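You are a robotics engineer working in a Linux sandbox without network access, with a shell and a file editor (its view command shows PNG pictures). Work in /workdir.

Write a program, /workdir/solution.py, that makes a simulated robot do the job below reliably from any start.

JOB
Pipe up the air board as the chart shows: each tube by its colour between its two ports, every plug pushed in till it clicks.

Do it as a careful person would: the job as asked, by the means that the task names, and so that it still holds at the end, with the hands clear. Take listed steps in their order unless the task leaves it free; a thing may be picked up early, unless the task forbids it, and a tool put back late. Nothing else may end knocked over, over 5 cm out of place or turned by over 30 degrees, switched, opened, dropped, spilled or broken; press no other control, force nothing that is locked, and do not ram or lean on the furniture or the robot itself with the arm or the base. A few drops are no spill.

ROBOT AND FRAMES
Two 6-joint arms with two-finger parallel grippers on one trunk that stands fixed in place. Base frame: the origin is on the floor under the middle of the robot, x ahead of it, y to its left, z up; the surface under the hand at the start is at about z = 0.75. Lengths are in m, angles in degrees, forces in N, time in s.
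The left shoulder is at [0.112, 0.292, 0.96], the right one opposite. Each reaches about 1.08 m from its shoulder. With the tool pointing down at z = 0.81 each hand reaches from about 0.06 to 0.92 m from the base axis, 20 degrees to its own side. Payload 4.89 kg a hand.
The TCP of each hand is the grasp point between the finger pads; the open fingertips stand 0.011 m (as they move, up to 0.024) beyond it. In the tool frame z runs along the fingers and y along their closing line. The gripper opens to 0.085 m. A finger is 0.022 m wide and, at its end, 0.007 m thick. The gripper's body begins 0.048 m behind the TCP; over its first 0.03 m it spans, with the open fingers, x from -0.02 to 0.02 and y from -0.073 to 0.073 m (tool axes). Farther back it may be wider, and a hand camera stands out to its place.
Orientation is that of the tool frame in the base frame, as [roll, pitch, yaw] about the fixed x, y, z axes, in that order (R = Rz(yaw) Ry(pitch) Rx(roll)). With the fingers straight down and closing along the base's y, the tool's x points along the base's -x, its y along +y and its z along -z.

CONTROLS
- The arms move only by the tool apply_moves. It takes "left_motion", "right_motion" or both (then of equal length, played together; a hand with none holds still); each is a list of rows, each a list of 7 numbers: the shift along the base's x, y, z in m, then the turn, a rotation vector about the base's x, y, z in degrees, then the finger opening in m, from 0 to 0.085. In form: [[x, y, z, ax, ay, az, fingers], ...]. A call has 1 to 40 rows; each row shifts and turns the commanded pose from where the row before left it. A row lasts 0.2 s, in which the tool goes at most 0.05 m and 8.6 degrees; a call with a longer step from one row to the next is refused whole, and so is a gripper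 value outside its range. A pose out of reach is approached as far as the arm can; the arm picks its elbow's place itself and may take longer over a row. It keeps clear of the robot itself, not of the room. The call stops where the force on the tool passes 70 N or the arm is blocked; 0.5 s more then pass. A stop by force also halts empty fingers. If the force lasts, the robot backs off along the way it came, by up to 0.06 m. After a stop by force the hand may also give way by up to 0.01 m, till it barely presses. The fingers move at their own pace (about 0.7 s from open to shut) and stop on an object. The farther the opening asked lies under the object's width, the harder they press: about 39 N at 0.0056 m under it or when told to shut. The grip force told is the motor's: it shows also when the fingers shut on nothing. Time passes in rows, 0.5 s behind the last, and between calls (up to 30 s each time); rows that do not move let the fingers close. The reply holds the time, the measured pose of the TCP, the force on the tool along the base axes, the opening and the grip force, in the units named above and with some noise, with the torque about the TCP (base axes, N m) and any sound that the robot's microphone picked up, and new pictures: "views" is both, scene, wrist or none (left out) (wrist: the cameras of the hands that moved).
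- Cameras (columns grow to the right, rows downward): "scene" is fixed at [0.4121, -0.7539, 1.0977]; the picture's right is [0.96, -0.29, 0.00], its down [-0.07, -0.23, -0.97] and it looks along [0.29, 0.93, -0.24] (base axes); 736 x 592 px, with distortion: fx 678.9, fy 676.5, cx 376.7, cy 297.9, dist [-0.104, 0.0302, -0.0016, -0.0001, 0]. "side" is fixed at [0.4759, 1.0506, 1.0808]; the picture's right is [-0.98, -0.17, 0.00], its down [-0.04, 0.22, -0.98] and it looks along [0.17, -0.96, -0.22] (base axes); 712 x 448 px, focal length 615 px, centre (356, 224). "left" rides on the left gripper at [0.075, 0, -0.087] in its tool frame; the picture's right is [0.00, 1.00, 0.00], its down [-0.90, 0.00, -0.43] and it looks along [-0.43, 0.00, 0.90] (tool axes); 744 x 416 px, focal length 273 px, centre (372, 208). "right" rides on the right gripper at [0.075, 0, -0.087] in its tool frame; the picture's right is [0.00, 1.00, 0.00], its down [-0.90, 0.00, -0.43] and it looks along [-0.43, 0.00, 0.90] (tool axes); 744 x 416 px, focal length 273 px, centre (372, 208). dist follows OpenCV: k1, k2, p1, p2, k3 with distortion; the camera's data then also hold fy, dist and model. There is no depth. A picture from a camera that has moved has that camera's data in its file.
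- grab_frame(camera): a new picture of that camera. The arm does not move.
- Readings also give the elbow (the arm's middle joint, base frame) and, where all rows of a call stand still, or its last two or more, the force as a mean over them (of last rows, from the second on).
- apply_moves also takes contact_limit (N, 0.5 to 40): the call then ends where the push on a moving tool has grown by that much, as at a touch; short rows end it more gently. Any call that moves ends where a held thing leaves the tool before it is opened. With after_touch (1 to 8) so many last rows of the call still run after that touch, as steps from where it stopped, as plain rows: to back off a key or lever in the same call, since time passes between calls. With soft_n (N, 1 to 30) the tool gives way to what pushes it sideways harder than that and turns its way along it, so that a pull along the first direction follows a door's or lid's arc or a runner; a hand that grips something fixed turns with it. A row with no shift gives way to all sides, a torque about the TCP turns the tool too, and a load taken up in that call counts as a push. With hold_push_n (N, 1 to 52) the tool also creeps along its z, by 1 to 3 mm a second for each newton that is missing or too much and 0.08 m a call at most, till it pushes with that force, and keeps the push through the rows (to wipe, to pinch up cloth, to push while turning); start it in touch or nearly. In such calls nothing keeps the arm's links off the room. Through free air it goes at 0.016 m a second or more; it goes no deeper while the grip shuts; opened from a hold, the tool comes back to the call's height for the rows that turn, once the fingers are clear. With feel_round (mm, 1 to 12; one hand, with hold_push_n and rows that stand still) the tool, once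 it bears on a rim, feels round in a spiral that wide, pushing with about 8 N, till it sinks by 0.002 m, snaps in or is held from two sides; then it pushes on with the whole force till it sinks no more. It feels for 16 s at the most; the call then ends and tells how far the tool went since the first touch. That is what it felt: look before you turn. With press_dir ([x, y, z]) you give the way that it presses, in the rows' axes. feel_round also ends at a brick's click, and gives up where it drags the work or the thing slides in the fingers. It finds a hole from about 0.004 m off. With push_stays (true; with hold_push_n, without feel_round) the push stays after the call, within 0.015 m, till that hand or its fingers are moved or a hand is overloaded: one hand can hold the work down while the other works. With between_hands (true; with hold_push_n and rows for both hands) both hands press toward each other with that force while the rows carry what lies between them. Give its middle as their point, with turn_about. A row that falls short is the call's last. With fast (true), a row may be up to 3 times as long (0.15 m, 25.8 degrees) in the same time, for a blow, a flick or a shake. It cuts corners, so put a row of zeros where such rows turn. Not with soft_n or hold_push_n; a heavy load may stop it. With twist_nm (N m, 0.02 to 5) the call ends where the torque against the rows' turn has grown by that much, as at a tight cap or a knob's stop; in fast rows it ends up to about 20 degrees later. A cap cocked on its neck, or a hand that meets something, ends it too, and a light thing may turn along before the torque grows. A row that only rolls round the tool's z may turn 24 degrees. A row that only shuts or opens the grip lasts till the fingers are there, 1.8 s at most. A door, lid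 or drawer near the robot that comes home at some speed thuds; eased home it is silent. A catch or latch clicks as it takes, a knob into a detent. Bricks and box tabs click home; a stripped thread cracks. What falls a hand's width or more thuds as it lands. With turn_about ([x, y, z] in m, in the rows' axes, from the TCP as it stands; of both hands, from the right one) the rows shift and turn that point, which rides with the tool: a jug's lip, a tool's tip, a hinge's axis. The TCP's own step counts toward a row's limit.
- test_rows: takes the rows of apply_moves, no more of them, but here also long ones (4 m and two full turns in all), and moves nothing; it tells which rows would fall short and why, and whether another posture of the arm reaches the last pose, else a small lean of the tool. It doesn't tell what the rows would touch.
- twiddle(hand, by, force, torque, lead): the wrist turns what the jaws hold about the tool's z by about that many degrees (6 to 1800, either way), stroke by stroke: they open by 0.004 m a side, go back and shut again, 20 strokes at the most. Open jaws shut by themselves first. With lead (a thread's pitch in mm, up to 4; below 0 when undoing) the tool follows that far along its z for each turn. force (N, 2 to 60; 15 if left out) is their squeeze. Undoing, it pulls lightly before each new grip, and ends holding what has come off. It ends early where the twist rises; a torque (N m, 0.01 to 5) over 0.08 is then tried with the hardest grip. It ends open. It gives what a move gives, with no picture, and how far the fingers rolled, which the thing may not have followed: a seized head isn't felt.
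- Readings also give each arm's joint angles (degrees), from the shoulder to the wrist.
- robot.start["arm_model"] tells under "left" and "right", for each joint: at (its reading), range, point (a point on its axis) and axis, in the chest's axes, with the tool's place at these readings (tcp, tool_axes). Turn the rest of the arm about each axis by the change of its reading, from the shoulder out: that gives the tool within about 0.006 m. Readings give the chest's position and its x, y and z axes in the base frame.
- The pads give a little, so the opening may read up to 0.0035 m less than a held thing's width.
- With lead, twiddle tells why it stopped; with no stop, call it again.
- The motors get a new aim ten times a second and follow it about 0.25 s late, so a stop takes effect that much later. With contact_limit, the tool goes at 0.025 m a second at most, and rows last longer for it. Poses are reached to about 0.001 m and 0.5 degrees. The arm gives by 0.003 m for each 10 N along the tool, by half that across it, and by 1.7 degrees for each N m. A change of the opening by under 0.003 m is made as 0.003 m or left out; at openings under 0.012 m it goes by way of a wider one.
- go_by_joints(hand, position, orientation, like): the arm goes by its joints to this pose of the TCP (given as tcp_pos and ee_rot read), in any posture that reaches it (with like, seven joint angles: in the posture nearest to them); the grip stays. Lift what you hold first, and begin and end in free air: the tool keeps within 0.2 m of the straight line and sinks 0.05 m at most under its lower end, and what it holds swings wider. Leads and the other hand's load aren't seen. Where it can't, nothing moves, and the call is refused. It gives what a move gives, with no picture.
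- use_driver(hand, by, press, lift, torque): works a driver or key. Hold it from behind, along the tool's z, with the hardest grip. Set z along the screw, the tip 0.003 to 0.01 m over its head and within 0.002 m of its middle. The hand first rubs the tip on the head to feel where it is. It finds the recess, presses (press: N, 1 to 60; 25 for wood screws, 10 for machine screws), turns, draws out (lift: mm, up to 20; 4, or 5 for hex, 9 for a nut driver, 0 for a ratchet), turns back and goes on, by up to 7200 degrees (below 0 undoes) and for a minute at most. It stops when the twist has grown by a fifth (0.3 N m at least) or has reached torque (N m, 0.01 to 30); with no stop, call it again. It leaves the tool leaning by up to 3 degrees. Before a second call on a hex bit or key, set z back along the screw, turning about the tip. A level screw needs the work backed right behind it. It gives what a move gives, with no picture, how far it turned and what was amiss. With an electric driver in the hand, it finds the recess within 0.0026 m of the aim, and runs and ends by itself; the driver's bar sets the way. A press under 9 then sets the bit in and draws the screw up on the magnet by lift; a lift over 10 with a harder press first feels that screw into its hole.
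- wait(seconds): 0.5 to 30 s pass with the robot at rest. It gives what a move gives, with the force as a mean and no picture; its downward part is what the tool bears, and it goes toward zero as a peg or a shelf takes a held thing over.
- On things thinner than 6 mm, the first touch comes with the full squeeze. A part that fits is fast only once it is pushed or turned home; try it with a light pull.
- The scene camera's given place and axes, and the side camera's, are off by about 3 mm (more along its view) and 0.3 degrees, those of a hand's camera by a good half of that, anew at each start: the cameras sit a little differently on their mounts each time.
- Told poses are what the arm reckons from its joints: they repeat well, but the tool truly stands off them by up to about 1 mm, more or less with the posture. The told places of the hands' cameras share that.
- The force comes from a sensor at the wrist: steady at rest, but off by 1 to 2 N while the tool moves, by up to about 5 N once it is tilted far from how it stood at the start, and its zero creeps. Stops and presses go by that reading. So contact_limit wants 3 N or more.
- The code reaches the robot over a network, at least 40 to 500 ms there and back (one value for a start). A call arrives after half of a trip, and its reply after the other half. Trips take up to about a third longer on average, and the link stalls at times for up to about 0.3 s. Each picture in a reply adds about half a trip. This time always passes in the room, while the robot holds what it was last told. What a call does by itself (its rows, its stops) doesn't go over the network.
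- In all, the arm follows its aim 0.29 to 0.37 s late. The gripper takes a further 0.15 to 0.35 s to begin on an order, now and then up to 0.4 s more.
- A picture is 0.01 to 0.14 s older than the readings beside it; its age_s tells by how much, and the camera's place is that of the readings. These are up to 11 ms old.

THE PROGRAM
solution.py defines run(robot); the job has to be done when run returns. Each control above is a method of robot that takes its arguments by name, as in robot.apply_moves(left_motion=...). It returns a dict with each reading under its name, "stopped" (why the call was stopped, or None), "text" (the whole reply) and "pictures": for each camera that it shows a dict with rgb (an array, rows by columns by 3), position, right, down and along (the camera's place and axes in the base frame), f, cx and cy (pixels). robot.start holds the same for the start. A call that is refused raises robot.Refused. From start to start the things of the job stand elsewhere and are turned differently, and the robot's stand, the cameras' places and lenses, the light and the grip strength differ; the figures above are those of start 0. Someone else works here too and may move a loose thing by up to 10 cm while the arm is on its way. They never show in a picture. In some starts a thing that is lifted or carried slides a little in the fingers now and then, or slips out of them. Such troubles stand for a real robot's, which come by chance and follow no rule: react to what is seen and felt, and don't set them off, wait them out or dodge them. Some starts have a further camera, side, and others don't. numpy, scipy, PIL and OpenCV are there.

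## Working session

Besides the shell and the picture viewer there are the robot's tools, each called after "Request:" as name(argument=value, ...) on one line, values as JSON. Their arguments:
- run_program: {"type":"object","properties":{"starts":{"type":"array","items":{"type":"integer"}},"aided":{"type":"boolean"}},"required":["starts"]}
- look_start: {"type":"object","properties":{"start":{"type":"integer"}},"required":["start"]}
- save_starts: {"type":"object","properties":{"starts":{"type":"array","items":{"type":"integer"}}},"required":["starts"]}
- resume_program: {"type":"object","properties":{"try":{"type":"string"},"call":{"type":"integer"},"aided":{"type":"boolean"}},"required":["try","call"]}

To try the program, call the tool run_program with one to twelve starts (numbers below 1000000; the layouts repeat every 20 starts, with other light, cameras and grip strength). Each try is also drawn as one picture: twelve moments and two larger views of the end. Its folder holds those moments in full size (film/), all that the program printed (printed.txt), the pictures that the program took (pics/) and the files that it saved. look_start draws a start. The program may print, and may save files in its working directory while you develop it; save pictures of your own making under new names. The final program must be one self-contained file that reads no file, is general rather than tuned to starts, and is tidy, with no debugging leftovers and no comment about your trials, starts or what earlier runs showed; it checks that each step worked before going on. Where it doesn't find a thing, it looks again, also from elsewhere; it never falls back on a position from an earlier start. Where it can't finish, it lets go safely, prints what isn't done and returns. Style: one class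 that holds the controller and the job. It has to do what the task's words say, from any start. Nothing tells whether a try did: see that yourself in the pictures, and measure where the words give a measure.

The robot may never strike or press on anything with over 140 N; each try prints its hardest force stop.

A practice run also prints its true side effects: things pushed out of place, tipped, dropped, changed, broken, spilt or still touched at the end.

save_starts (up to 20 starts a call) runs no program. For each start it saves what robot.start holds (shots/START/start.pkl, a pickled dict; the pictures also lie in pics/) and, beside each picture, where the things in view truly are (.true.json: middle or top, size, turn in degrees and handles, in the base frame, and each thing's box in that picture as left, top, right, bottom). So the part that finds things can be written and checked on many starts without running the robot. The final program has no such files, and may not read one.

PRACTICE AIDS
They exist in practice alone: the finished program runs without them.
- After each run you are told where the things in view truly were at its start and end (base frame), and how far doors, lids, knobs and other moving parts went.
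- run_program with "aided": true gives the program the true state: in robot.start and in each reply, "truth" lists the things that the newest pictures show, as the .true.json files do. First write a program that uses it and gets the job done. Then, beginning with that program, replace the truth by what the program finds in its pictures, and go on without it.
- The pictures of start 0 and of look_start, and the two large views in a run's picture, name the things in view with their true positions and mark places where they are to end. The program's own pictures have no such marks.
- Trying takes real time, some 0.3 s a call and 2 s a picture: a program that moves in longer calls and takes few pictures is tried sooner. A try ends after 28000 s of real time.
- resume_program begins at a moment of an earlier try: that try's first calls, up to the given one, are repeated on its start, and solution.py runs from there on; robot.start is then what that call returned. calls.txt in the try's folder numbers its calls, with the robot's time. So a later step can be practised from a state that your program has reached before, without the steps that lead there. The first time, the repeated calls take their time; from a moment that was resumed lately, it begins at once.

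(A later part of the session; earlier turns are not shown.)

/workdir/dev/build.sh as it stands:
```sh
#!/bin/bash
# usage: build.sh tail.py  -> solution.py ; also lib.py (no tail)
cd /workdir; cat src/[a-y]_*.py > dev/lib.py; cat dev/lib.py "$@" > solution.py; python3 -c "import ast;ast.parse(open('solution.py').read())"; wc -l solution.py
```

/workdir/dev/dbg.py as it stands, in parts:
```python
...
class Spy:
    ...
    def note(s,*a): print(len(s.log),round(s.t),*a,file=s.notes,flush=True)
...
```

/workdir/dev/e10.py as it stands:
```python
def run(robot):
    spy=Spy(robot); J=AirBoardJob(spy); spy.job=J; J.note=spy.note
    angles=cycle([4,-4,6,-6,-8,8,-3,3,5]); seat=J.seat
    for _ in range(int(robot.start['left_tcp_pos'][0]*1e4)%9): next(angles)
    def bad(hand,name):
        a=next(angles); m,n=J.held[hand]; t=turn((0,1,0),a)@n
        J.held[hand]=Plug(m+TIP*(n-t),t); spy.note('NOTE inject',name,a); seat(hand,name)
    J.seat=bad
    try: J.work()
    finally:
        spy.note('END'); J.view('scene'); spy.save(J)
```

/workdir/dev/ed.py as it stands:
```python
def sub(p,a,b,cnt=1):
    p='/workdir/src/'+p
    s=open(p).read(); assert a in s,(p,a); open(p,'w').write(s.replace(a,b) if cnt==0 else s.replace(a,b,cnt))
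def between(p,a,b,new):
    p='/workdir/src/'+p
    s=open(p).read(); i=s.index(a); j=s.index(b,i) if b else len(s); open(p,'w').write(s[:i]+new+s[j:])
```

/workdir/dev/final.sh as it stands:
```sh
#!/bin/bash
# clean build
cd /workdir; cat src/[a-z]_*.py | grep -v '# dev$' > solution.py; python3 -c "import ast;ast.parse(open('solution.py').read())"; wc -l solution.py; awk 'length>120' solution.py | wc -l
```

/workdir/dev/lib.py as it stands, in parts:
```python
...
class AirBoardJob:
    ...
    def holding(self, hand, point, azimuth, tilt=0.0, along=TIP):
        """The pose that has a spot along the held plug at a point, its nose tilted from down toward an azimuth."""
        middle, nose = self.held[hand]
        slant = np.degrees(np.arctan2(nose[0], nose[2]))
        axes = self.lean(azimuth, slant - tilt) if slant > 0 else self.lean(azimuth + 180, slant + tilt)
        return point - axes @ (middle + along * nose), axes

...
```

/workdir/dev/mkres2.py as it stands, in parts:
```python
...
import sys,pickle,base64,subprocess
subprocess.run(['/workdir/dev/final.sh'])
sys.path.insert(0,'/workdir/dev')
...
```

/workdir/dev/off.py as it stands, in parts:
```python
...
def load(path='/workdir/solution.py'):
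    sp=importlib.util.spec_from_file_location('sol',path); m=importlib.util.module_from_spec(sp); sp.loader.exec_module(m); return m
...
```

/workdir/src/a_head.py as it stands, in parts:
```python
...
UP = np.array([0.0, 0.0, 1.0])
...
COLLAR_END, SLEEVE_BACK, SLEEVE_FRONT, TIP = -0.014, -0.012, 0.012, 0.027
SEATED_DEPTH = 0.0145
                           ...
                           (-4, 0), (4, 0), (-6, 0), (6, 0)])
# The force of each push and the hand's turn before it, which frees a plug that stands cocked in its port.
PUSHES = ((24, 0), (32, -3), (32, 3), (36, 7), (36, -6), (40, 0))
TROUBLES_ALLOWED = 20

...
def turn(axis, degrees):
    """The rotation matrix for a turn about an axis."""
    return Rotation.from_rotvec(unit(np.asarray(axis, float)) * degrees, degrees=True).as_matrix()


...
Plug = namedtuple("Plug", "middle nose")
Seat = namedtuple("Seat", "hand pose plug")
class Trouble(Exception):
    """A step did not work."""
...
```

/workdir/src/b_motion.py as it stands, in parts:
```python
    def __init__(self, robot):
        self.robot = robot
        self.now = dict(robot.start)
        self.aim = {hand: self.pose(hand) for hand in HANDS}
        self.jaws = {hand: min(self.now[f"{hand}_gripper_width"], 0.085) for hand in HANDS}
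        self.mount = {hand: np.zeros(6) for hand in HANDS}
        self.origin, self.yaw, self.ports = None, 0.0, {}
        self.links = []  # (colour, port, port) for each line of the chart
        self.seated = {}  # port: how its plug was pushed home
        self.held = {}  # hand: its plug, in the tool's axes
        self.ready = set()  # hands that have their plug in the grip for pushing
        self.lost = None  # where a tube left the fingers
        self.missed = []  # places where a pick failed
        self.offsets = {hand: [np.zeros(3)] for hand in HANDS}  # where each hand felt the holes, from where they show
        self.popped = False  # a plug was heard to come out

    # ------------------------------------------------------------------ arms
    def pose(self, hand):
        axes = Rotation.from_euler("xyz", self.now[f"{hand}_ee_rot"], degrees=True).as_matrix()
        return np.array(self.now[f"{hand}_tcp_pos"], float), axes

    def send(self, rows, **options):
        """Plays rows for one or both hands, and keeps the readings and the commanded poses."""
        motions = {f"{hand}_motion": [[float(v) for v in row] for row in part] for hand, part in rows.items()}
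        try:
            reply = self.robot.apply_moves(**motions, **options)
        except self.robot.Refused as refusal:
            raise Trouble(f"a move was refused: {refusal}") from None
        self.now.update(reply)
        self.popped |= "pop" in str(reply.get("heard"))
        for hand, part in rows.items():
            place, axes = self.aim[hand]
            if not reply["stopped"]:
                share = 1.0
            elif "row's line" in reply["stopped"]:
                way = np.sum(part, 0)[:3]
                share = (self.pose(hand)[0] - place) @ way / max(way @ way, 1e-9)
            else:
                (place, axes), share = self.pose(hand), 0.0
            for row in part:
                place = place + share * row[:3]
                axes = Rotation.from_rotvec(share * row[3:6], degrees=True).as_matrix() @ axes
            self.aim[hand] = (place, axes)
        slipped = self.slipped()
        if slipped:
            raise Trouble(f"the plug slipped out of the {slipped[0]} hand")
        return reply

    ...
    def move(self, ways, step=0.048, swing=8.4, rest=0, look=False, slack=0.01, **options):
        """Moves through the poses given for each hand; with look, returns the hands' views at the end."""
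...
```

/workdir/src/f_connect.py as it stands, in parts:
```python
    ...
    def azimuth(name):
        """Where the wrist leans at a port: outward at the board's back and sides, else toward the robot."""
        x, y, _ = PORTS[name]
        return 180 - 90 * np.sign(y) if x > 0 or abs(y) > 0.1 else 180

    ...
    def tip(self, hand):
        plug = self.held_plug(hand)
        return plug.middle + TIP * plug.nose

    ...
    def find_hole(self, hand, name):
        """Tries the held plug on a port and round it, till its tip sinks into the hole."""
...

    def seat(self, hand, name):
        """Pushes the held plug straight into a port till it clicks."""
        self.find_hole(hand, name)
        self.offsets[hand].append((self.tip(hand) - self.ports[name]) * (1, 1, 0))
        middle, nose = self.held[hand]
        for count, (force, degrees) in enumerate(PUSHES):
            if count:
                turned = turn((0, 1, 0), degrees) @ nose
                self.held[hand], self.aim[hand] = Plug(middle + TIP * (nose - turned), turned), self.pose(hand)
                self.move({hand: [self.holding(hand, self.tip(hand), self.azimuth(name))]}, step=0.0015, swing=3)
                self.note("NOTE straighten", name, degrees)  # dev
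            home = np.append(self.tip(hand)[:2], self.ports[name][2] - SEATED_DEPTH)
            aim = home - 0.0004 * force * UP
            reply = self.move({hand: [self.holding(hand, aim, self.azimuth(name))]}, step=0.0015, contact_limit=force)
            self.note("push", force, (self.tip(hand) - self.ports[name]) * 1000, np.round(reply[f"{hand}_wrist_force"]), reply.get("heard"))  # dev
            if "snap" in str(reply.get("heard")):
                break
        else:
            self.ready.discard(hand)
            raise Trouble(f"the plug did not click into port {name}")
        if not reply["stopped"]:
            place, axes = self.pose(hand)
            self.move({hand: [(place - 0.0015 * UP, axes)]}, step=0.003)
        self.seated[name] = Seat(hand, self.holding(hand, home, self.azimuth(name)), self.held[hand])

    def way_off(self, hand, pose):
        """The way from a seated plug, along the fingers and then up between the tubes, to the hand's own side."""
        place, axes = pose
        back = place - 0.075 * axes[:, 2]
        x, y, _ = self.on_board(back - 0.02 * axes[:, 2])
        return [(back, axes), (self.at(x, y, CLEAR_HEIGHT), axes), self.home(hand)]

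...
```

Request:
run_program(starts=[46,70,73], aided=true)

```text
start 46: the program ran to its end; ended at 1557 s after 715 calls; force stops 4, the hardest at 75 N; side effects: none; picture: runs/032_start46/film.png
truly, at the start (base frame, m): red air tube middle [0.625, 0.163, 0.763]; red tube plug middle [0.479, 0.163, 0.765], turned -90.0 degrees; red tube plug middle [0.771, 0.163, 0.765], turned -90.0 degrees; yellow air tube middle [0.625, -0.323, 0.763]; yellow tube plug middle [0.479, -0.323, 0.765], turned -90.0 degrees; yellow tube plug middle [0.771, -0.323, 0.765], turned -90.0 degrees; blue air tube middle [0.625, -0.243, 0.763]; blue tube plug middle [0.479, -0.243, 0.765], turned -90.0 degrees; blue tube plug middle [0.771, -0.243, 0.765], turned -90.0 degrees; blue air tube middle [0.625, 0.243, 0.763]; blue tube plug middle [0.479, 0.243, 0.765], turned -90.0 degrees; blue tube plug middle [0.771, 0.243, 0.765], turned -90.0 degrees; blue air tube middle [0.625, 0.283, 0.763]; blue tube plug middle [0.479, 0.283, 0.765], turned -90.0 degrees; blue tube plug middle [0.771, 0.283, 0.765], turned -90.0 degrees; black air tube middle [0.625, -0.283, 0.763]
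truly, at the end (base frame, m): red air tube middle [0.535, 0.049, 0.897]; red tube plug middle [0.558, 0.094, 0.826], turned -155.0 degrees; red tube plug middle [0.513, 0.01, 0.816], turned 111.0 degrees; yellow air tube middle [0.539, -0.134, 0.89]; yellow tube plug middle [0.558, -0.176, 0.812], turned 22.0 degrees; yellow tube plug middle [0.513, -0.092, 0.816], turned 117.0 degrees; blue air tube middle [0.661, 0.06, 0.892]; blue tube plug middle [0.613, 0.048, 0.809], turned -71.0 degrees; blue tube plug middle [0.713, 0.079, 0.825], turned 30.0 degrees; blue air tube middle [0.658, -0.093, 0.882]; blue tube plug middle [0.613, -0.02, 0.809], turned -70.0 degrees; blue tube plug middle [0.713, -0.161, 0.825], turned -159.0 degrees; blue air tube middle [0.567, -0.004, 0.888]; blue tube plug middle [0.513, -0.024, 0.816], turned -64.0 degrees; blue tube plug middle [0.613, 0.014, 0.809], turned 113.0 degrees; black air tube middle [0.667, -0.015, 0.888]
the plug did not click into port 4
the left hand fell short of its aim
the plug did not click into port C
the plug did not click into port A
the left hand fell short of its aim
the plug did not click into port 5
the plug did not click into port X
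the plug did not click into port X
every tube is in

start 70: the program ran to its end; ended at 964 s after 480 calls; force stops 1, the hardest at 70 N; side effects: none; picture: runs/032_start70/film.png
truly, at the start (base frame, m): red air tube middle [0.675, 0.163, 0.763]; red tube plug middle [0.529, 0.163, 0.765], turned -90.0 degrees; red tube plug middle [0.821, 0.163, 0.765], turned -90.0 degrees; yellow air tube middle [0.675, -0.323, 0.763]; yellow tube plug middle [0.529, -0.323, 0.765], turned -90.0 degrees; yellow tube plug middle [0.821, -0.323, 0.765], turned -90.0 degrees; blue air tube middle [0.675, -0.243, 0.763]; blue tube plug middle [0.529, -0.243, 0.765], turned -90.0 degrees; blue tube plug middle [0.821, -0.243, 0.765], turned -90.0 degrees; blue air tube middle [0.675, 0.243, 0.763]; blue tube plug middle [0.529, 0.243, 0.765], turned -90.0 degrees; blue tube plug middle [0.821, 0.243, 0.765], turned -90.0 degrees; blue air tube middle [0.675, 0.283, 0.763]; blue tube plug middle [0.529, 0.283, 0.765], turned -90.0 degrees; blue tube plug middle [0.821, 0.283, 0.765], turned -90.0 degrees; black air tube middle [0.675, -0.283, 0.763]
truly, at the end (base frame, m): red air tube middle [0.584, 0.049, 0.897]; red tube plug middle [0.607, 0.094, 0.826], turned -156.0 degrees; red tube plug middle [0.561, 0.01, 0.816], turned 111.0 degrees; yellow air tube middle [0.587, -0.133, 0.89]; yellow tube plug middle [0.606, -0.176, 0.811], turned 22.0 degrees; yellow tube plug middle [0.562, -0.092, 0.816], turned 112.0 degrees; blue air tube middle [0.615, -0.005, 0.888]; blue tube plug middle [0.662, 0.014, 0.809], turned -69.0 degrees; blue tube plug middle [0.561, -0.023, 0.816], turned 116.0 degrees; blue air tube middle [0.709, 0.061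, 0.892]; blue tube plug middle [0.762, 0.079, 0.825], turned -159.0 degrees; blue tube plug middle [0.661, 0.048, 0.809], turned 111.0 degrees; blue air tube middle [0.707, -0.089, 0.883]; blue tube plug middle [0.662, -0.02, 0.809], turned -69.0 degrees; blue tube plug middle [0.761, -0.16, 0.825], turned -158.0 degrees; black air tube middle [0.615, -0.076, 0.888]
the plug did not click into port 5
every tube is in

start 73: the program ran to its end; ended at 1209 s after 529 calls; force stops 0; side effects: none; picture: runs/032_start73/film.png
truly, at the start (base frame, m): red air tube middle [0.675, 0.163, 0.763]; red tube plug middle [0.529, 0.163, 0.765], turned -90.0 degrees; red tube plug middle [0.821, 0.163, 0.765], turned -90.0 degrees; yellow air tube middle [0.675, -0.323, 0.763]; yellow tube plug middle [0.529, -0.323, 0.765], turned -90.0 degrees; yellow tube plug middle [0.821, -0.323, 0.765], turned -90.0 degrees; blue air tube middle [0.675, -0.243, 0.763]; blue tube plug middle [0.529, -0.243, 0.765], turned -90.0 degrees; blue tube plug middle [0.821, -0.243, 0.765], turned -90.0 degrees; blue air tube middle [0.675, 0.243, 0.763]; blue tube plug middle [0.529, 0.243, 0.765], turned -90.0 degrees; blue tube plug middle [0.821, 0.243, 0.765], turned -90.0 degrees; blue air tube middle [0.675, 0.283, 0.763]; blue tube plug middle [0.529, 0.283, 0.765], turned -90.0 degrees; blue tube plug middle [0.821, 0.283, 0.765], turned -90.0 degrees; black air tube middle [0.675, -0.283, 0.763]
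truly, at the end (base frame, m): red air tube middle [0.584, 0.05, 0.897]; red tube plug middle [0.606, 0.095, 0.826], turned -155.0 degrees; red tube plug middle [0.561, 0.011, 0.815], turned 112.0 degrees; yellow air tube middle [0.587, -0.132, 0.89]; yellow tube plug middle [0.606, -0.175, 0.811], turned 22.0 degrees; yellow tube plug middle [0.561, -0.091, 0.816], turned 112.0 degrees; blue air tube middle [0.615, -0.003, 0.888]; blue tube plug middle [0.661, 0.015, 0.809], turned -69.0 degrees; blue tube plug middle [0.561, -0.023, 0.816], turned 116.0 degrees; blue air tube middle [0.708, 0.062, 0.892]; blue tube plug middle [0.761, 0.08, 0.825], turned -160.0 degrees; blue tube plug middle [0.661, 0.049, 0.809], turned 113.0 degrees; blue air tube middle [0.713, -0.087, 0.883]; blue tube plug middle [0.661, -0.019, 0.809], turned -68.0 degrees; blue tube plug middle [0.761, -0.159, 0.825], turned -158.0 degrees; black air tube middle [0.697, -0.119, 0.891]
the plug did not click into port 4
the right hand fell short of its aim
the plug did not click into port 2
the right hand fell short of its aim
every tube is in
```

```bash
cd /workdir; python3 - <<'E'
import glob,re,numpy as np
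def vecs(t): return [np.array(list(map(float,m.split()))) for m in re.findall(r'\[([^\]]*)\]',t)]
for f in sorted(glob.glob('/workdir/runs/032_*/notes.txt')):
    print(f.split('/')[-2],end='')
    for t in open(f):
        w=t.split()
        if 'inject' in t: print('\n',w[0],w[4],'inj',w[5],end=': ')
        elif w[2]=='probe': print('p%.1f'%vecs(t)[1][2],end=' ')
        elif w[2]=='push': v=vecs(t); print(f"| {v[0][2]:.1f} F{v[1][2]:.0f}",'S' if w[-1]=='snap' else '',end=' ')
        elif w[2] in('TROUBLE','STOPPED','HEARD'): print('\n      ',t.strip()[:90],end='')
    print()
E
```

```text
032_start46
 34 D inj 3: p-7.5 | -14.3 F21 S 
 43 4 inj 5: p-4.8 | -12.9 F27  | -18.6 F43  | -23.1 F41  | -22.7 F54  | -24.1 F62  | -23.5 F6  
       57 131 TROUBLE the plug did not click into port 4
       60 136 HEARD pop
       65 149 HEARD pop
 85 D inj 4: p-7.4 | -14.5 F20 S 
 94 4 inj -4: p0.8 p-4.0 | -7.4 F0  | -15.6 F24 S 
 139 E inj 6: p-6.2 | -15.6 F19 S 
 148 6 inj -6: p-4.7 | -7.6 F1  | -16.7 F21 S 
 191 C inj -8: p-4.5 | -13.7 F23  | -17.4 F44 S 
       200 448 TROUBLE the left hand fell short of its aim
       209 469 HEARD pop
 220 C inj 8: p-4.9 | -13.4 F24  | -20.4 F28  | -23.5 F38  | -22.8 F53  | -25.0 F55  | -23.8 F5  
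       234 521 TROUBLE the plug did not click into port C
       236 526 HEARD pop
 247 C inj -3: p-7.4 | -14.7 F22 S 
 256 1 inj 3: p-0.0 p-7.0 | -13.9 F22 S 
 300 F inj 5: p-7.5 | -11.0 F-1  | -15.4 F24 S 
 311 3 inj 4: p-5.7 | -15.2 F22 S 
 352 2 inj -4: p-7.3 | -10.3 F2  | -14.9 F27 S 
 363 A inj 6: p-4.9 | -12.8 F22  | -21.9 F4  | -21.7 F15  | -21.6 F30  | -22.3 F44  | -22.4 F60  
       377 825 TROUBLE the plug did not click into port A
       380 831 HEARD pop
       380 831 TROUBLE the left hand fell short of its aim
       388 851 HEARD pop
 408 2 inj -6: p-6.9 | -8.2 F1  | -16.5 F24 S 
 419 A inj -8: p-4.3 | -18.0 F14 S 
 459 5 inj 8: p-3.8 | -13.3 F23  | -18.6 F29  | -22.3 F39  | -22.0 F54  | -23.8 F63  | -22.6 F6  
       473 1036 TROUBLE the plug did not click into port 5
       475 1041 HEARD pop
 486 5 inj -3: p-7.7 | -14.5 F24 S 
 495 B inj 3: p-7.1 | -14.3 F25 S 
 536 S inj 5: p-6.1 | -15.2 F24 S 
 545 P inj 4: p-7.4 | -14.4 F24 S 
 585 T inj -4: p-5.6 | -9.3 F-0  | -17.7 F27 S 
 596 X inj 6: p-5.0 | -11.8 F28  | -17.3 F40  | -22.7 F40  | -22.3 F53  | -23.7 F62  | -23.1 F6  
       610 1332 TROUBLE the plug did not click into port X
       613 1337 HEARD pop
       618 1350 HEARD pop
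 638 T inj -6: p-6.9 | -16.5 F24 S 
 647 X inj -8: p-4.5 | -9.7 F-3  | -12.3 F30  | -16.9 F45  | -21.1 F4  | -20.2 F21  | -21.1 F43  
       661 1443 TROUBLE the plug did not click into port X
       664 1449 HEARD pop
       669 1463 HEARD pop
 689 T inj 8: p-5.1 | -16.4 F23 S 
 698 X inj -3: p-1.1 p-7.8 | -14.8 F20 S 
032_start70
 33 D inj 5: p-5.7 | -8.5 F5  | -14.9 F27 S 
 44 4 inj 4: p-6.9 | -8.6 F2  | -14.1 F26 S 
 86 E inj -4: p-7.0 | -10.3 F2  | -10.6 F1  | -14.5 F28 S 
 99 6 inj 6: p-4.8 | -7.7 F1  | -15.3 F-1 S 
 142 C inj -6: p-5.6 | -8.7 F3  | -8.7 F4  | -15.4 F26 S 
 155 1 inj -8: p-4.5 | -7.4 F3  | -7.0 F3  | -14.0 F28 S 
 199 F inj 8: p-3.8 | -5.1 F1  | -7.2 F2  | -7.1 F2  | -7.5 F-1  | -15.6 F-10 S 
 215 3 inj -3: p-5.5 | -14.9 F17 S 
 258 2 inj 3: p-7.2 | -14.1 F19 S 
 267 A inj 5: p-5.5 | -10.4 F-2  | -15.1 F23 S 
 310 5 inj 4: p-5.9 | -9.2 F28  | -15.6 F38  | -18.3 F54  | -24.4 F52  | -24.6 F2  | -24.6 F12  
       324 658 TROUBLE the plug did not click into port 5
       326 663 HEARD pop
 337 5 inj -4: p-5.7 | -10.1 F-1  | -14.9 F-0 S 
 347 B inj 6: p0.9 p-6.1 | -9.0 F0  | -13.4 F1 S 
 393 S inj -6: p-6.0 | -8.4 F1  | -8.3 F2  | -15.4 F30 S 
 406 P inj -8: p-3.8 | -5.8 F0  | -5.6 F0  | -13.1 F-4 S 
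 449 T inj 8: p-4.5 | -6.2 F2  | -9.8 F-2  | -9.4 F-0  | -9.6 F2  | -14.8 F-1 S 
 465 X inj -3: p-6.5 | -10.5 F-3  | -13.6 F-2 S 
032_start73
 33 D inj -8: p-5.3 | -8.0 F4  | -8.2 F4  | -15.1 F27 S 
 46 4 inj 8: p-4.7 | -6.0 F4  | -9.4 F2  | -9.3 F4  | -9.1 F2  | -10.0 F37  | -16.3 F57  
       60 151 TROUBLE the plug did not click into port 4
       63 157 HEARD pop
       63 157 TROUBLE the right hand fell short of its aim
       71 175 HEARD pop
 91 D inj -3: p-5.8 | -14.7 F18 S 
 100 4 inj 3: p-5.2 | -14.3 F2 S 
 139 E inj 5: p-4.5 | -7.4 F4  | -13.7 F30 S 
 150 6 inj 4: p-5.3 | -8.8 F4  | -15.2 F26 S 
 193 C inj -4: p-5.2 | -10.3 F4  | -10.4 F4  | -14.6 F28 S 
 206 1 inj 6: p-4.4 | -7.3 F2  | -14.1 F25 S 
 248 F inj -6: p-4.8 | -7.4 F3  | -7.3 F2  | -14.2 F27 S 
 261 3 inj -8: p-5.3 | -7.8 F4  | -7.9 F5  | -15.0 F27 S 
 306 2 inj 8: p-4.3 | -6.3 F3  | -9.3 F2  | -8.9 F3  | -8.8 F2  | -9.9 F36  | -17.6 F52  
       320 741 TROUBLE the plug did not click into port 2
       322 746 HEARD pop
       322 746 TROUBLE the right hand fell short of its aim
 335 2 inj -3: p-7.8 | -12.5 F-1  | -14.2 F24 S 
 346 A inj 3: p-6.2 | -15.4 F4 S 
 385 5 inj 5: p-5.1 | -7.8 F6  | -14.4 F26 S 
 396 B inj 4: p-6.9 | -8.8 F2  | -14.3 F29 S 
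 439 S inj -4: p-7.6 | -15.2 F2 S 
 447 P inj 6: p-4.8 | -7.3 F2  | -9.9 F2  | -9.9 F2  | -9.7 F3  | -11.9 F1  | -14.3 F36 S 
 498 T inj -6: p-5.0 | -7.3 F3  | -7.2 F3  | -14.1 F34 S 
 511 X inj -8: p-5.5 | -8.2 F2  | -8.0 F1  | -15.2 F27 S 
```

```bash
cd /workdir && python3 - <<'E'
import pickle,numpy as np,glob
np.set_printoptions(precision=1,suppress=True,linewidth=200)
for d in sorted(glob.glob('/workdir/runs/032_*')):
    L=pickle.load(open(d+'/log.pkl','rb'))
    print(d,'snaps outside pushes',[k+1 for k,(n,kw,r) in enumerate(L['log']) if 'snap' in str(r.get('heard')) and kw.get('contact_limit',0)<24],
      'stops',[(k+1,kw.get('contact_limit'),r['stopped'][:50]) for k,(n,kw,r) in enumerate(L['log']) if r.get('stopped') and '70' in r['stopped']])
L=pickle.load(open('/workdir/runs/032_start46/log.pkl','rb'))
for a,b,h in ((46,61,'right'),(194,201,'left')):
  for k in range(a,b):
    n,kw,r=L['log'][k-1]
    print(k,n[:4],kw.get('contact_limit'),np.array(r[h+'_tcp_pos'])*1000,r[h+'_ee_rot'],r[h+'_wrist_force'],r[h+'_gripper_width'],r.get('heard'),(r.get('stopped') or '')[:50])
E
```

```text
/workdir/runs/032_start46 snaps outside pushes [48, 225, 368, 464, 601, 656] stops []
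/workdir/runs/032_start70 snaps outside pushes [315] stops [(322, 36, 'stopped in row 3 (left hand): the force on the too')]
/workdir/runs/032_start73 snaps outside pushes [59, 319] stops []
46 appl 12 [598.5 -61.4 838. ] [179.9, 36.0, 179.8] [6.4, -4.4, 10.4] 0.0121 None 
47 appl 24 [599.4 -61.6 829.8] [179.6, 36.4, 179.6] [2.6, -3.1, 26.8] 0.0115 None 
48 appl None [601.7 -61.2 827.4] [-179.7, 32.1, -179.7] [3.1, -1.7, 17.6] 0.0121 snap 
49 appl 32 [601.1 -61.5 824.8] [-179.8, 32.7, -179.9] [-0.3, -5.7, 43.1] 0.0115 None 
50 appl None [595.7 -61.6 819.3] [179.8, 37.5, -179.9] [-0.6, -3.2, 34.2] 0.0133 None 
51 appl 32 [595.5 -61.6 819.2] [179.9, 38.0, -179.9] [-1.4, -3.7, 40.9] 0.0133 None 
52 appl None [593.4 -61.5 818.4] [179.9, 42.6, 179.9] [1.5, -5.3, 42.7] 0.0124 None 
53 appl 36 [593.2 -61.5 818.3] [-180.0, 43.0, 179.9] [-3.4, -6.1, 53.8] 0.0124 None 
54 appl None [599.  -61.5 820.1] [180.0, 28.2, -179.7] [-21.6, -6.8, 52.2] 0.0139 None 
55 appl 36 [598.8 -61.4 819.9] [-179.9, 29.0, -179.8] [-20.5, -9.7, 62.5] 0.0139 None 
56 appl None [595.9 -61.5 819.3] [180.0, 35.4, 180.0] [-12.3, -6.4, 63.1] 0.0136 None 
57 appl 40 [595.9 -61.5 819.4] [-179.9, 35.4, -179.9] [-1.8, -3.5, 6.3] 0.0133 None stopped in row 4 (right hand): the force on the to
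58 wait None [595.9 -61.5 819.5] [-179.9, 35.5, -179.9] [-1.8, -2.3, 5.5] 0.0133 None 
59 appl None [595.9 -61.5 819.5] [-179.9, 35.5, -179.9] [-1.8, -2.3, 5.6] 0.0133 None 
60 appl None [597.2 -61.7 876.2] [-179.9, 35.5, -180.0] [0.9, -2.5, 0.9] 0.0115 pop 
194 appl 12 [710.9  83.3 855.4] [-179.9, 21.8, 90.1] [-1.1, 3.3, 10.8] 0.0121 None 
195 appl 24 [710.9  84.  846.1] [-180.0, 21.9, 89.9] [-7.3, 4.9, 22.7] 0.0121 None 
196 appl None [710.9  82.7 846. ] [-179.9, 19.0, 90.4] [-6.8, 5.9, 23.1] 0.0121 None 
197 appl 32 [711.1  82.5 842.5] [-180.0, 18.9, 90.4] [-12.7, 4.8, 44.3] 0.0121 snap 
198 appl None [711.2  82.5 842.5] [-179.9, 18.9, 90.4] [-8.6, 3.8, 28.0] 0.0121 None 
199 appl None [711.2  82.5 842.6] [-179.6, 18.9, 90.5] [0.5, -0.4, 0.8] 0.0211 None 
200 appl None [711.6 105.7 900.3] [179.9, 19.0, 90.3] [1.1, -0.4, -0.2] 0.0211 None 
```

```bash
cd /workdir && cat > /tmp/e.py <<'E'
import sys; sys.path.insert(0,'/workdir/dev')
from ed import *
between('f_connect.py','    def seat(self','    def way_off','''    def push(self, hand, name, force):
        """Pushes the held plug straight down its port with a force, and eases off again."""
        aim = np.append(self.tip(hand)[:2], self.ports[name][2] - SEATED_DEPTH - 0.0004 * force)
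        reply = self.move({hand: [self.holding(hand, aim, self.azimuth(name))]}, step=0.0015, contact_limit=force)
        self.note("push", force, (self.tip(hand) - self.ports[name]) * 1000, np.round(reply[f"{hand}_wrist_force"]), reply.get("heard"))  # dev
        if not reply["stopped"]:
            place, axes = self.pose(hand)
            self.move({hand: [(place - 0.0015 * UP, axes)]}, step=0.003)

    def seat(self, hand, name):
        """Pushes the held plug into a port till it clicks, turning it a little either way where it jams."""
        self.clicked = False
        self.find_hole(hand, name)
        self.offsets[hand].append((self.tip(hand) - self.ports[name]) * (1, 1, 0))
        middle, nose = self.held[hand]
        for count, (degrees, force) in enumerate(PUSHES):
            if count:
                turned = turn((0, 1, 0), degrees) @ nose
                self.held[hand] = Plug(middle + TIP * (nose - turned), turned)
                self.move({hand: [self.holding(hand, self.tip(hand), self.azimuth(name))]}, step=0.0015, swing=3)
                self.note("NOTE straighten", name, degrees, self.clicked)  # dev
            if not self.clicked:
                self.push(hand, name, force)
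            if self.clicked:
                home = np.append(self.tip(hand)[:2], self.ports[name][2] - SEATED_DEPTH)
                self.seated[name] = Seat(hand, self.holding(hand, home, self.azimuth(name)), self.held[hand])
                return
        self.ready.discard(hand)
        raise Trouble(f"the plug did not click into port {name}")

''')
between('a_head.py','# The force of each push','TROUBLES_ALLOWED','''# For each push on a plug, the hand's turn before it and its force.
PUSHES = ((0, 24), (-3, 32), (3, 32), (7, 32), (-7, 32), (0, 40))
''')
sub('a_head.py','''        self.popped = False  # a plug was heard to come out
''','''        self.clicked = self.popped = False  # a plug was heard to latch, or to come out
''')
sub('b_motion.py','''        self.popped |= "pop"''','''        self.clicked |= "snap" in str(reply.get("heard"))
        self.popped |= "pop"''')
E
python3 /tmp/e.py; dev/final.sh; dev/build.sh dev/dbg.py dev/e10.py; cat > dev/cock.py <<'E'
import glob,re,sys,numpy as np
def vecs(t): return [np.array(list(map(float,m.split()))) for m in re.findall(r'\[([^\]]*)\]',t)]
for f in sorted(glob.glob(f'/workdir/runs/{sys.argv[1]}_*/notes.txt')):
    print(f.split('/')[-2],end='')
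    for t in open(f):
        w=t.split()
        if 'inject' in t: print('\n',w[0],w[4],'inj',w[5],end=': ')
        elif w[2]=='probe': print('p%.1f'%vecs(t)[1][2],end=' ')
        elif w[2]=='push': v=vecs(t); print(f"| {v[0][2]:.1f} F{v[1][2]:.0f}",'S' if w[-1]=='snap' else '',end=' ')
        elif 'straighten' in t and w[-1]=='True': print('| turn S',end='')
        elif w[2] in('TROUBLE','STOPPED','HEARD'): print('\n      ',t.strip()[:90],end='')
    print()
E
```

```text
1049 solution.py
0
1100 solution.pyTraceback (most recent call last):
  File "/tmp/e.py", line 37, in <module>
    sub('a_head.py','''        self.popped = False  # a plug was heard to come out
    ~~~^^^^^^^^^^^^^^^^^^^^^^^^^^^^^^^^^^^^^^^^^^^^^^^^^^^^^^^^^^^^^^^^^^^^^^^^^^^
    ''','''        self.clicked = self.popped = False  # a plug was heard to latch, or to come out
    ^^^^^^^^^^^^^^^^^^^^^^^^^^^^^^^^^^^^^^^^^^^^^^^^^^^^^^^^^^^^^^^^^^^^^^^^^^^^^^^^^^^^^^^^^^^^^^
    ''')
    ^^^^
  File "/workdir/dev/ed.py", line 3, in sub
    s=open(p).read(); assert a in s,(p,a); open(p,'w').write(s.replace(a,b) if cnt==0 else s.replace(a,b,cnt))
                             ^^^^^^
AssertionError: ('/workdir/src/a_head.py', '        self.popped = False  # a plug was heard to come out\n')
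```

Request:
run_program(starts=[46,70,73], aided=true)

```text
start 46: the program ran to its end; ended at 2086 s after 939 calls; force stops 0; side effects: none; picture: runs/033_start46/film.png
truly, at the start (base frame, m): red air tube middle [0.625, 0.163, 0.763]; red tube plug middle [0.479, 0.163, 0.765], turned -90.0 degrees; red tube plug middle [0.771, 0.163, 0.765], turned -90.0 degrees; yellow air tube middle [0.625, -0.323, 0.763]; yellow tube plug middle [0.479, -0.323, 0.765], turned -90.0 degrees; yellow tube plug middle [0.771, -0.323, 0.765], turned -90.0 degrees; blue air tube middle [0.625, -0.243, 0.763]; blue tube plug middle [0.479, -0.243, 0.765], turned -90.0 degrees; blue tube plug middle [0.771, -0.243, 0.765], turned -90.0 degrees; blue air tube middle [0.625, 0.243, 0.763]; blue tube plug middle [0.479, 0.243, 0.765], turned -90.0 degrees; blue tube plug middle [0.771, 0.243, 0.765], turned -90.0 degrees; blue air tube middle [0.625, 0.283, 0.763]; blue tube plug middle [0.479, 0.283, 0.765], turned -90.0 degrees; blue tube plug middle [0.771, 0.283, 0.765], turned -90.0 degrees; black air tube middle [0.625, -0.283, 0.763]
truly, at the end (base frame, m): red air tube middle [0.625, 0.163, 0.763]; red tube plug middle [0.48, 0.163, 0.765], turned -90.0 degrees; red tube plug middle [0.771, 0.163, 0.765], turned -90.0 degrees; yellow air tube middle [0.625, -0.323, 0.763]; yellow tube plug middle [0.48, -0.323, 0.765], turned -90.0 degrees; yellow tube plug middle [0.771, -0.324, 0.765], turned -90.0 degrees; blue air tube middle [0.625, -0.243, 0.763]; blue tube plug middle [0.48, -0.244, 0.765], turned -90.0 degrees; blue tube plug middle [0.77, -0.243, 0.765], turned -90.0 degrees; blue air tube middle [0.625, 0.243, 0.763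]; blue tube plug middle [0.48, 0.244, 0.765], turned -90.0 degrees; blue tube plug middle [0.771, 0.242, 0.765], turned -90.0 degrees; blue air tube middle [0.625, 0.283, 0.763]; blue tube plug middle [0.48, 0.282, 0.765], turned -90.0 degrees; blue tube plug middle [0.771, 0.283, 0.765], turned -90.0 degrees; black air tube middle [0.625, -0.283, 0.763]
the plug did not click into port D
the plug did not click into port D
the plug did not click into port D
the plug did not click into port D
the plug did not click into port D
the plug did not click into port D
the plug did not click into port D
the plug did not click into port D
the plug did not click into port D
the plug did not click into port D
the plug did not click into port D
the plug did not click into port D
the plug did not click into port D
the plug did not click into port D
the plug did not click into port D
the plug did not click into port D
the plug did not click into port D
the plug did not click into port D
the plug did not click into port D
the plug did not click into port D
too many steps failed
not done: black 4-D, black 6-E, blue 1-C, blue 3-F, blue A-2, black B-5, red P-S, yellow X-T

start 70: the program ran to its end; ended at 1864 s after 897 calls; force stops 0; side effects: none; picture: runs/033_start70/film.png
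truly, at the start (base frame, m): red air tube middle [0.675, 0.163, 0.763]; red tube plug middle [0.529, 0.163, 0.765], turned -90.0 degrees; red tube plug middle [0.821, 0.163, 0.765], turned -90.0 degrees; yellow air tube middle [0.675, -0.323, 0.763]; yellow tube plug middle [0.529, -0.323, 0.765], turned -90.0 degrees; yellow tube plug middle [0.821, -0.323, 0.765], turned -90.0 degrees; blue air tube middle [0.675, -0.243, 0.763]; blue tube plug middle [0.529, -0.243, 0.765], turned -90.0 degrees; blue tube plug middle [0.821, -0.243, 0.765], turned -90.0 degrees; blue air tube middle [0.675, 0.243, 0.763]; blue tube plug middle [0.529, 0.243, 0.765], turned -90.0 degrees; blue tube plug middle [0.821, 0.243, 0.765], turned -90.0 degrees; blue air tube middle [0.675, 0.283, 0.763]; blue tube plug middle [0.529, 0.283, 0.765], turned -90.0 degrees; blue tube plug middle [0.821, 0.283, 0.765], turned -90.0 degrees; black air tube middle [0.675, -0.283, 0.763]
truly, at the end (base frame, m): red air tube middle [0.675, 0.163, 0.763]; red tube plug middle [0.53, 0.163, 0.765], turned -90.0 degrees; red tube plug middle [0.821, 0.163, 0.765], turned -90.0 degrees; yellow air tube middle [0.675, -0.323, 0.763]; yellow tube plug middle [0.53, -0.323, 0.765], turned -90.0 degrees; yellow tube plug middle [0.821, -0.323, 0.765], turned -90.0 degrees; blue air tube middle [0.675, -0.243, 0.763]; blue tube plug middle [0.53, -0.243, 0.765], turned -90.0 degrees; blue tube plug middle [0.821, -0.243, 0.765], turned -90.0 degrees; blue air tube middle [0.675, 0.243, 0.763]; blue tube plug middle [0.53, 0.243, 0.765], turned -90.0 degrees; blue tube plug middle [0.821, 0.244, 0.765], turned -90.0 degrees; blue air tube middle [0.675, 0.283, 0.763]; blue tube plug middle [0.53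, 0.283, 0.765], turned -90.0 degrees; blue tube plug middle [0.821, 0.283, 0.765], turned -90.0 degrees; black air tube middle [0.675, -0.283, 0.763]
the plug did not click into port D
the plug did not click into port D
the plug did not click into port D
the plug did not click into port D
the plug did not click into port D
the plug did not click into port D
the plug did not click into port D
the plug did not click into port D
the plug did not click into port D
the plug did not click into port D
the plug did not click into port D
the plug did not click into port D
the plug did not click into port D
the plug did not click into port D
the plug did not click into port D
the plug did not click into port D
the plug did not click into port D
the plug did not click into port D
the plug did not click into port D
the plug did not click into port D
too many steps failed
not done: black 4-D, black 6-E, blue 1-C, blue 3-F, blue A-2, black B-5, red P-S, yellow X-T

start 73: the program ran to its end; ended at 2052 s after 868 calls; force stops 0; side effects: none; picture: runs/033_start73/film.png
truly, at the start (base frame, m): red air tube middle [0.675, 0.163, 0.763]; red tube plug middle [0.529, 0.163, 0.765], turned -90.0 degrees; red tube plug middle [0.821, 0.163, 0.765], turned -90.0 degrees; yellow air tube middle [0.675, -0.323, 0.763]; yellow tube plug middle [0.529, -0.323, 0.765], turned -90.0 degrees; yellow tube plug middle [0.821, -0.323, 0.765], turned -90.0 degrees; blue air tube middle [0.675, -0.243, 0.763]; blue tube plug middle [0.529, -0.243, 0.765], turned -90.0 degrees; blue tube plug middle [0.821, -0.243, 0.765], turned -90.0 degrees; blue air tube middle [0.675, 0.243, 0.763]; blue tube plug middle [0.529, 0.243, 0.765], turned -90.0 degrees; blue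 tube plug middle [0.821, 0.243, 0.765], turned -90.0 degrees; blue air tube middle [0.675, 0.283, 0.763]; blue tube plug middle [0.529, 0.283, 0.765], turned -90.0 degrees; blue tube plug middle [0.821, 0.283, 0.765], turned -90.0 degrees; black air tube middle [0.675, -0.283, 0.763]
truly, at the end (base frame, m): red air tube middle [0.675, 0.163, 0.763]; red tube plug middle [0.53, 0.163, 0.765], turned -90.0 degrees; red tube plug middle [0.821, 0.162, 0.765], turned -90.0 degrees; yellow air tube middle [0.675, -0.323, 0.763]; yellow tube plug middle [0.53, -0.324, 0.765], turned -90.0 degrees; yellow tube plug middle [0.821, -0.324, 0.765], turned -91.0 degrees; blue air tube middle [0.675, -0.243, 0.763]; blue tube plug middle [0.53, -0.243, 0.765], turned -90.0 degrees; blue tube plug middle [0.821, -0.243, 0.765], turned -90.0 degrees; blue air tube middle [0.675, 0.243, 0.763]; blue tube plug middle [0.53, 0.243, 0.765], turned -90.0 degrees; blue tube plug middle [0.821, 0.243, 0.765], turned -90.0 degrees; blue air tube middle [0.675, 0.283, 0.763]; blue tube plug middle [0.53, 0.283, 0.765], turned -90.0 degrees; blue tube plug middle [0.821, 0.283, 0.765], turned -90.0 degrees; black air tube middle [0.675, -0.283, 0.763]
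the plug did not click into port D
the plug did not click into port D
the plug did not click into port D
the plug did not click into port D
the plug did not click into port D
the plug did not click into port D
the plug did not click into port D
the plug did not click into port D
the plug did not click into port D
the plug did not click into port D
the plug did not click into port D
the plug did not click into port D
the plug did not click into port D
the plug did not click into port D
the plug did not click into port D
the plug did not click into port D
the plug did not click into port D
the plug did not click into port D
the plug did not click into port D
the plug did not click into port D
too many steps failed
not done: black 4-D, black 6-E, blue 1-C, blue 3-F, blue A-2, black B-5, red P-S, yellow X-T
```

```bash
cd /workdir && grep -n "popped" src/*.py; cat > /tmp/e.py <<'E'
import sys,glob,os; sys.path.insert(0,'/workdir/dev')
from ed import *
f=[os.path.basename(p) for p in glob.glob('/workdir/src/*.py') if '# a plug was heard to come out' in open(p).read()][0]
sub(f,'self.popped = False  # a plug was heard to come out','self.clicked = self.popped = False  # a plug was heard to latch, or to come out')
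sub('b_motion.py','''        self.popped |= "pop"''','''        self.clicked |= "snap" in str(reply.get("heard"))
        self.popped |= "pop"''')
E
python3 /tmp/e.py && dev/final.sh && dev/build.sh dev/dbg.py dev/e10.py && grep -n "clicked\|PUSHES" solution.py
```

```text
src/b_motion.py:15:        self.popped = False  # a plug was heard to come out
src/b_motion.py:31:        self.popped |= "pop" in str(reply.get("heard"))
src/g_job.py:45:        floor = 0.8 if self.popped else 0.88
src/g_job.py:48:        if self.popped and not out:
src/g_job.py:50:        self.popped = False
src/g_job.py:67:        self.popped = False
1050 solution.py
0
1101 solution.py
54:PUSHES = ((0, 24), (-3, 32), (3, 32), (7, 32), (-7, 32), (0, 40))
165:        self.clicked = self.popped = False  # a plug was heard to latch, or to come out
181:        self.clicked |= "snap" in str(reply.get("heard"))
890:        self.clicked = False
894:        for count, (degrees, force) in enumerate(PUSHES):
899:                self.note("NOTE straighten", name, degrees, self.clicked)  # dev
900:            if not self.clicked:
902:            if self.clicked:
959:        """Takes hold of a seated plug again, as the hand had it when it clicked."""
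```

Request:
run_program(starts=[46,70,73], aided=true)

```text
start 46: the program ran to its end; ended at 943 s after 428 calls; force stops 0; side effects: none; picture: runs/034_start46/film.png
truly, at the start (base frame, m): red air tube middle [0.625, 0.163, 0.763]; red tube plug middle [0.479, 0.163, 0.765], turned -90.0 degrees; red tube plug middle [0.771, 0.163, 0.765], turned -90.0 degrees; yellow air tube middle [0.625, -0.323, 0.763]; yellow tube plug middle [0.479, -0.323, 0.765], turned -90.0 degrees; yellow tube plug middle [0.771, -0.323, 0.765], turned -90.0 degrees; blue air tube middle [0.625, -0.243, 0.763]; blue tube plug middle [0.479, -0.243, 0.765], turned -90.0 degrees; blue tube plug middle [0.771, -0.243, 0.765], turned -90.0 degrees; blue air tube middle [0.625, 0.243, 0.763]; blue tube plug middle [0.479, 0.243, 0.765], turned -90.0 degrees; blue tube plug middle [0.771, 0.243, 0.765], turned -90.0 degrees; blue air tube middle [0.625, 0.283, 0.763]; blue tube plug middle [0.479, 0.283, 0.765], turned -90.0 degrees; blue tube plug middle [0.771, 0.283, 0.765], turned -90.0 degrees; black air tube middle [0.625, -0.283, 0.763]
truly, at the end (base frame, m): red air tube middle [0.533, 0.05, 0.897]; red tube plug middle [0.556, 0.095, 0.826], turned -155.0 degrees; red tube plug middle [0.51, 0.011, 0.815], turned 110.0 degrees; yellow air tube middle [0.536, -0.133, 0.89]; yellow tube plug middle [0.556, -0.175, 0.811], turned 23.0 degrees; yellow tube plug middle [0.511, -0.091, 0.816], turned 113.0 degrees; blue air tube middle [0.563, -0.004, 0.887]; blue tube plug middle [0.611, 0.015, 0.809], turned -71.0 degrees; blue tube plug middle [0.51, -0.023, 0.816], turned 116.0 degrees; blue air tube middle [0.658, 0.061, 0.892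]; blue tube plug middle [0.71, 0.08, 0.825], turned -159.0 degrees; blue tube plug middle [0.61, 0.049, 0.809], turned 112.0 degrees; blue air tube middle [0.66, -0.089, 0.883]; blue tube plug middle [0.611, -0.019, 0.809], turned -69.0 degrees; blue tube plug middle [0.71, -0.159, 0.825], turned -158.0 degrees; black air tube middle [0.666, -0.014, 0.887]
every tube is in

start 70: the program ran to its end; ended at 919 s after 458 calls; force stops 0; side effects: none; picture: runs/034_start70/film.png
truly, at the start (base frame, m): red air tube middle [0.675, 0.163, 0.763]; red tube plug middle [0.529, 0.163, 0.765], turned -90.0 degrees; red tube plug middle [0.821, 0.163, 0.765], turned -90.0 degrees; yellow air tube middle [0.675, -0.323, 0.763]; yellow tube plug middle [0.529, -0.323, 0.765], turned -90.0 degrees; yellow tube plug middle [0.821, -0.323, 0.765], turned -90.0 degrees; blue air tube middle [0.675, -0.243, 0.763]; blue tube plug middle [0.529, -0.243, 0.765], turned -90.0 degrees; blue tube plug middle [0.821, -0.243, 0.765], turned -90.0 degrees; blue air tube middle [0.675, 0.243, 0.763]; blue tube plug middle [0.529, 0.243, 0.765], turned -90.0 degrees; blue tube plug middle [0.821, 0.243, 0.765], turned -90.0 degrees; blue air tube middle [0.675, 0.283, 0.763]; blue tube plug middle [0.529, 0.283, 0.765], turned -90.0 degrees; blue tube plug middle [0.821, 0.283, 0.765], turned -90.0 degrees; black air tube middle [0.675, -0.283, 0.763]
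truly, at the end (base frame, m): red air tube middle [0.584, 0.05, 0.897]; red tube plug middle [0.606, 0.095, 0.826], turned -153.0 degrees; red tube plug middle [0.561, 0.011, 0.816], turned 112.0 degrees; yellow air tube middle [0.586, -0.133, 0.889]; yellow tube plug middle [0.606, -0.175, 0.811], turned 23.0 degrees; yellow tube plug middle [0.561, -0.091, 0.816], turned 112.0 degrees; blue air tube middle [0.614, -0.004, 0.888]; blue tube plug middle [0.661, 0.014, 0.809], turned -67.0 degrees; blue tube plug middle [0.561, -0.023, 0.816], turned 116.0 degrees; blue air tube middle [0.708, 0.061, 0.892]; blue tube plug middle [0.761, 0.08, 0.825], turned -160.0 degrees; blue tube plug middle [0.661, 0.049, 0.809], turned 112.0 degrees; blue air tube middle [0.708, -0.089, 0.883]; blue tube plug middle [0.661, -0.02, 0.809], turned -66.0 degrees; blue tube plug middle [0.761, -0.16, 0.825], turned -158.0 degrees; black air tube middle [0.614, -0.075, 0.888]
every tube is in

start 73: the program ran to its end; ended at 1057 s after 465 calls; force stops 0; side effects: none; picture: runs/034_start73/film.png
truly, at the start (base frame, m): red air tube middle [0.675, 0.163, 0.763]; red tube plug middle [0.529, 0.163, 0.765], turned -90.0 degrees; red tube plug middle [0.821, 0.163, 0.765], turned -90.0 degrees; yellow air tube middle [0.675, -0.323, 0.763]; yellow tube plug middle [0.529, -0.323, 0.765], turned -90.0 degrees; yellow tube plug middle [0.821, -0.323, 0.765], turned -90.0 degrees; blue air tube middle [0.675, -0.243, 0.763]; blue tube plug middle [0.529, -0.243, 0.765], turned -90.0 degrees; blue tube plug middle [0.821, -0.243, 0.765], turned -90.0 degrees; blue air tube middle [0.675, 0.243, 0.763]; blue tube plug middle [0.529, 0.243, 0.765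], turned -90.0 degrees; blue tube plug middle [0.821, 0.243, 0.765], turned -90.0 degrees; blue air tube middle [0.675, 0.283, 0.763]; blue tube plug middle [0.529, 0.283, 0.765], turned -90.0 degrees; blue tube plug middle [0.821, 0.283, 0.765], turned -90.0 degrees; black air tube middle [0.675, -0.283, 0.763]
truly, at the end (base frame, m): red air tube middle [0.583, 0.05, 0.897]; red tube plug middle [0.606, 0.095, 0.825], turned -154.0 degrees; red tube plug middle [0.561, 0.011, 0.816], turned 111.0 degrees; yellow air tube middle [0.584, -0.133, 0.889]; yellow tube plug middle [0.606, -0.175, 0.811], turned 23.0 degrees; yellow tube plug middle [0.56, -0.091, 0.816], turned 112.0 degrees; blue air tube middle [0.711, -0.089, 0.883]; blue tube plug middle [0.761, -0.16, 0.825], turned 19.0 degrees; blue tube plug middle [0.661, -0.02, 0.809], turned 112.0 degrees; blue air tube middle [0.708, 0.061, 0.892]; blue tube plug middle [0.761, 0.08, 0.825], turned -159.0 degrees; blue tube plug middle [0.661, 0.049, 0.809], turned 112.0 degrees; blue air tube middle [0.614, -0.004, 0.887]; blue tube plug middle [0.561, -0.023, 0.816], turned -66.0 degrees; blue tube plug middle [0.661, 0.015, 0.809], turned 115.0 degrees; black air tube middle [0.696, -0.12, 0.89]
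every tube is in
```

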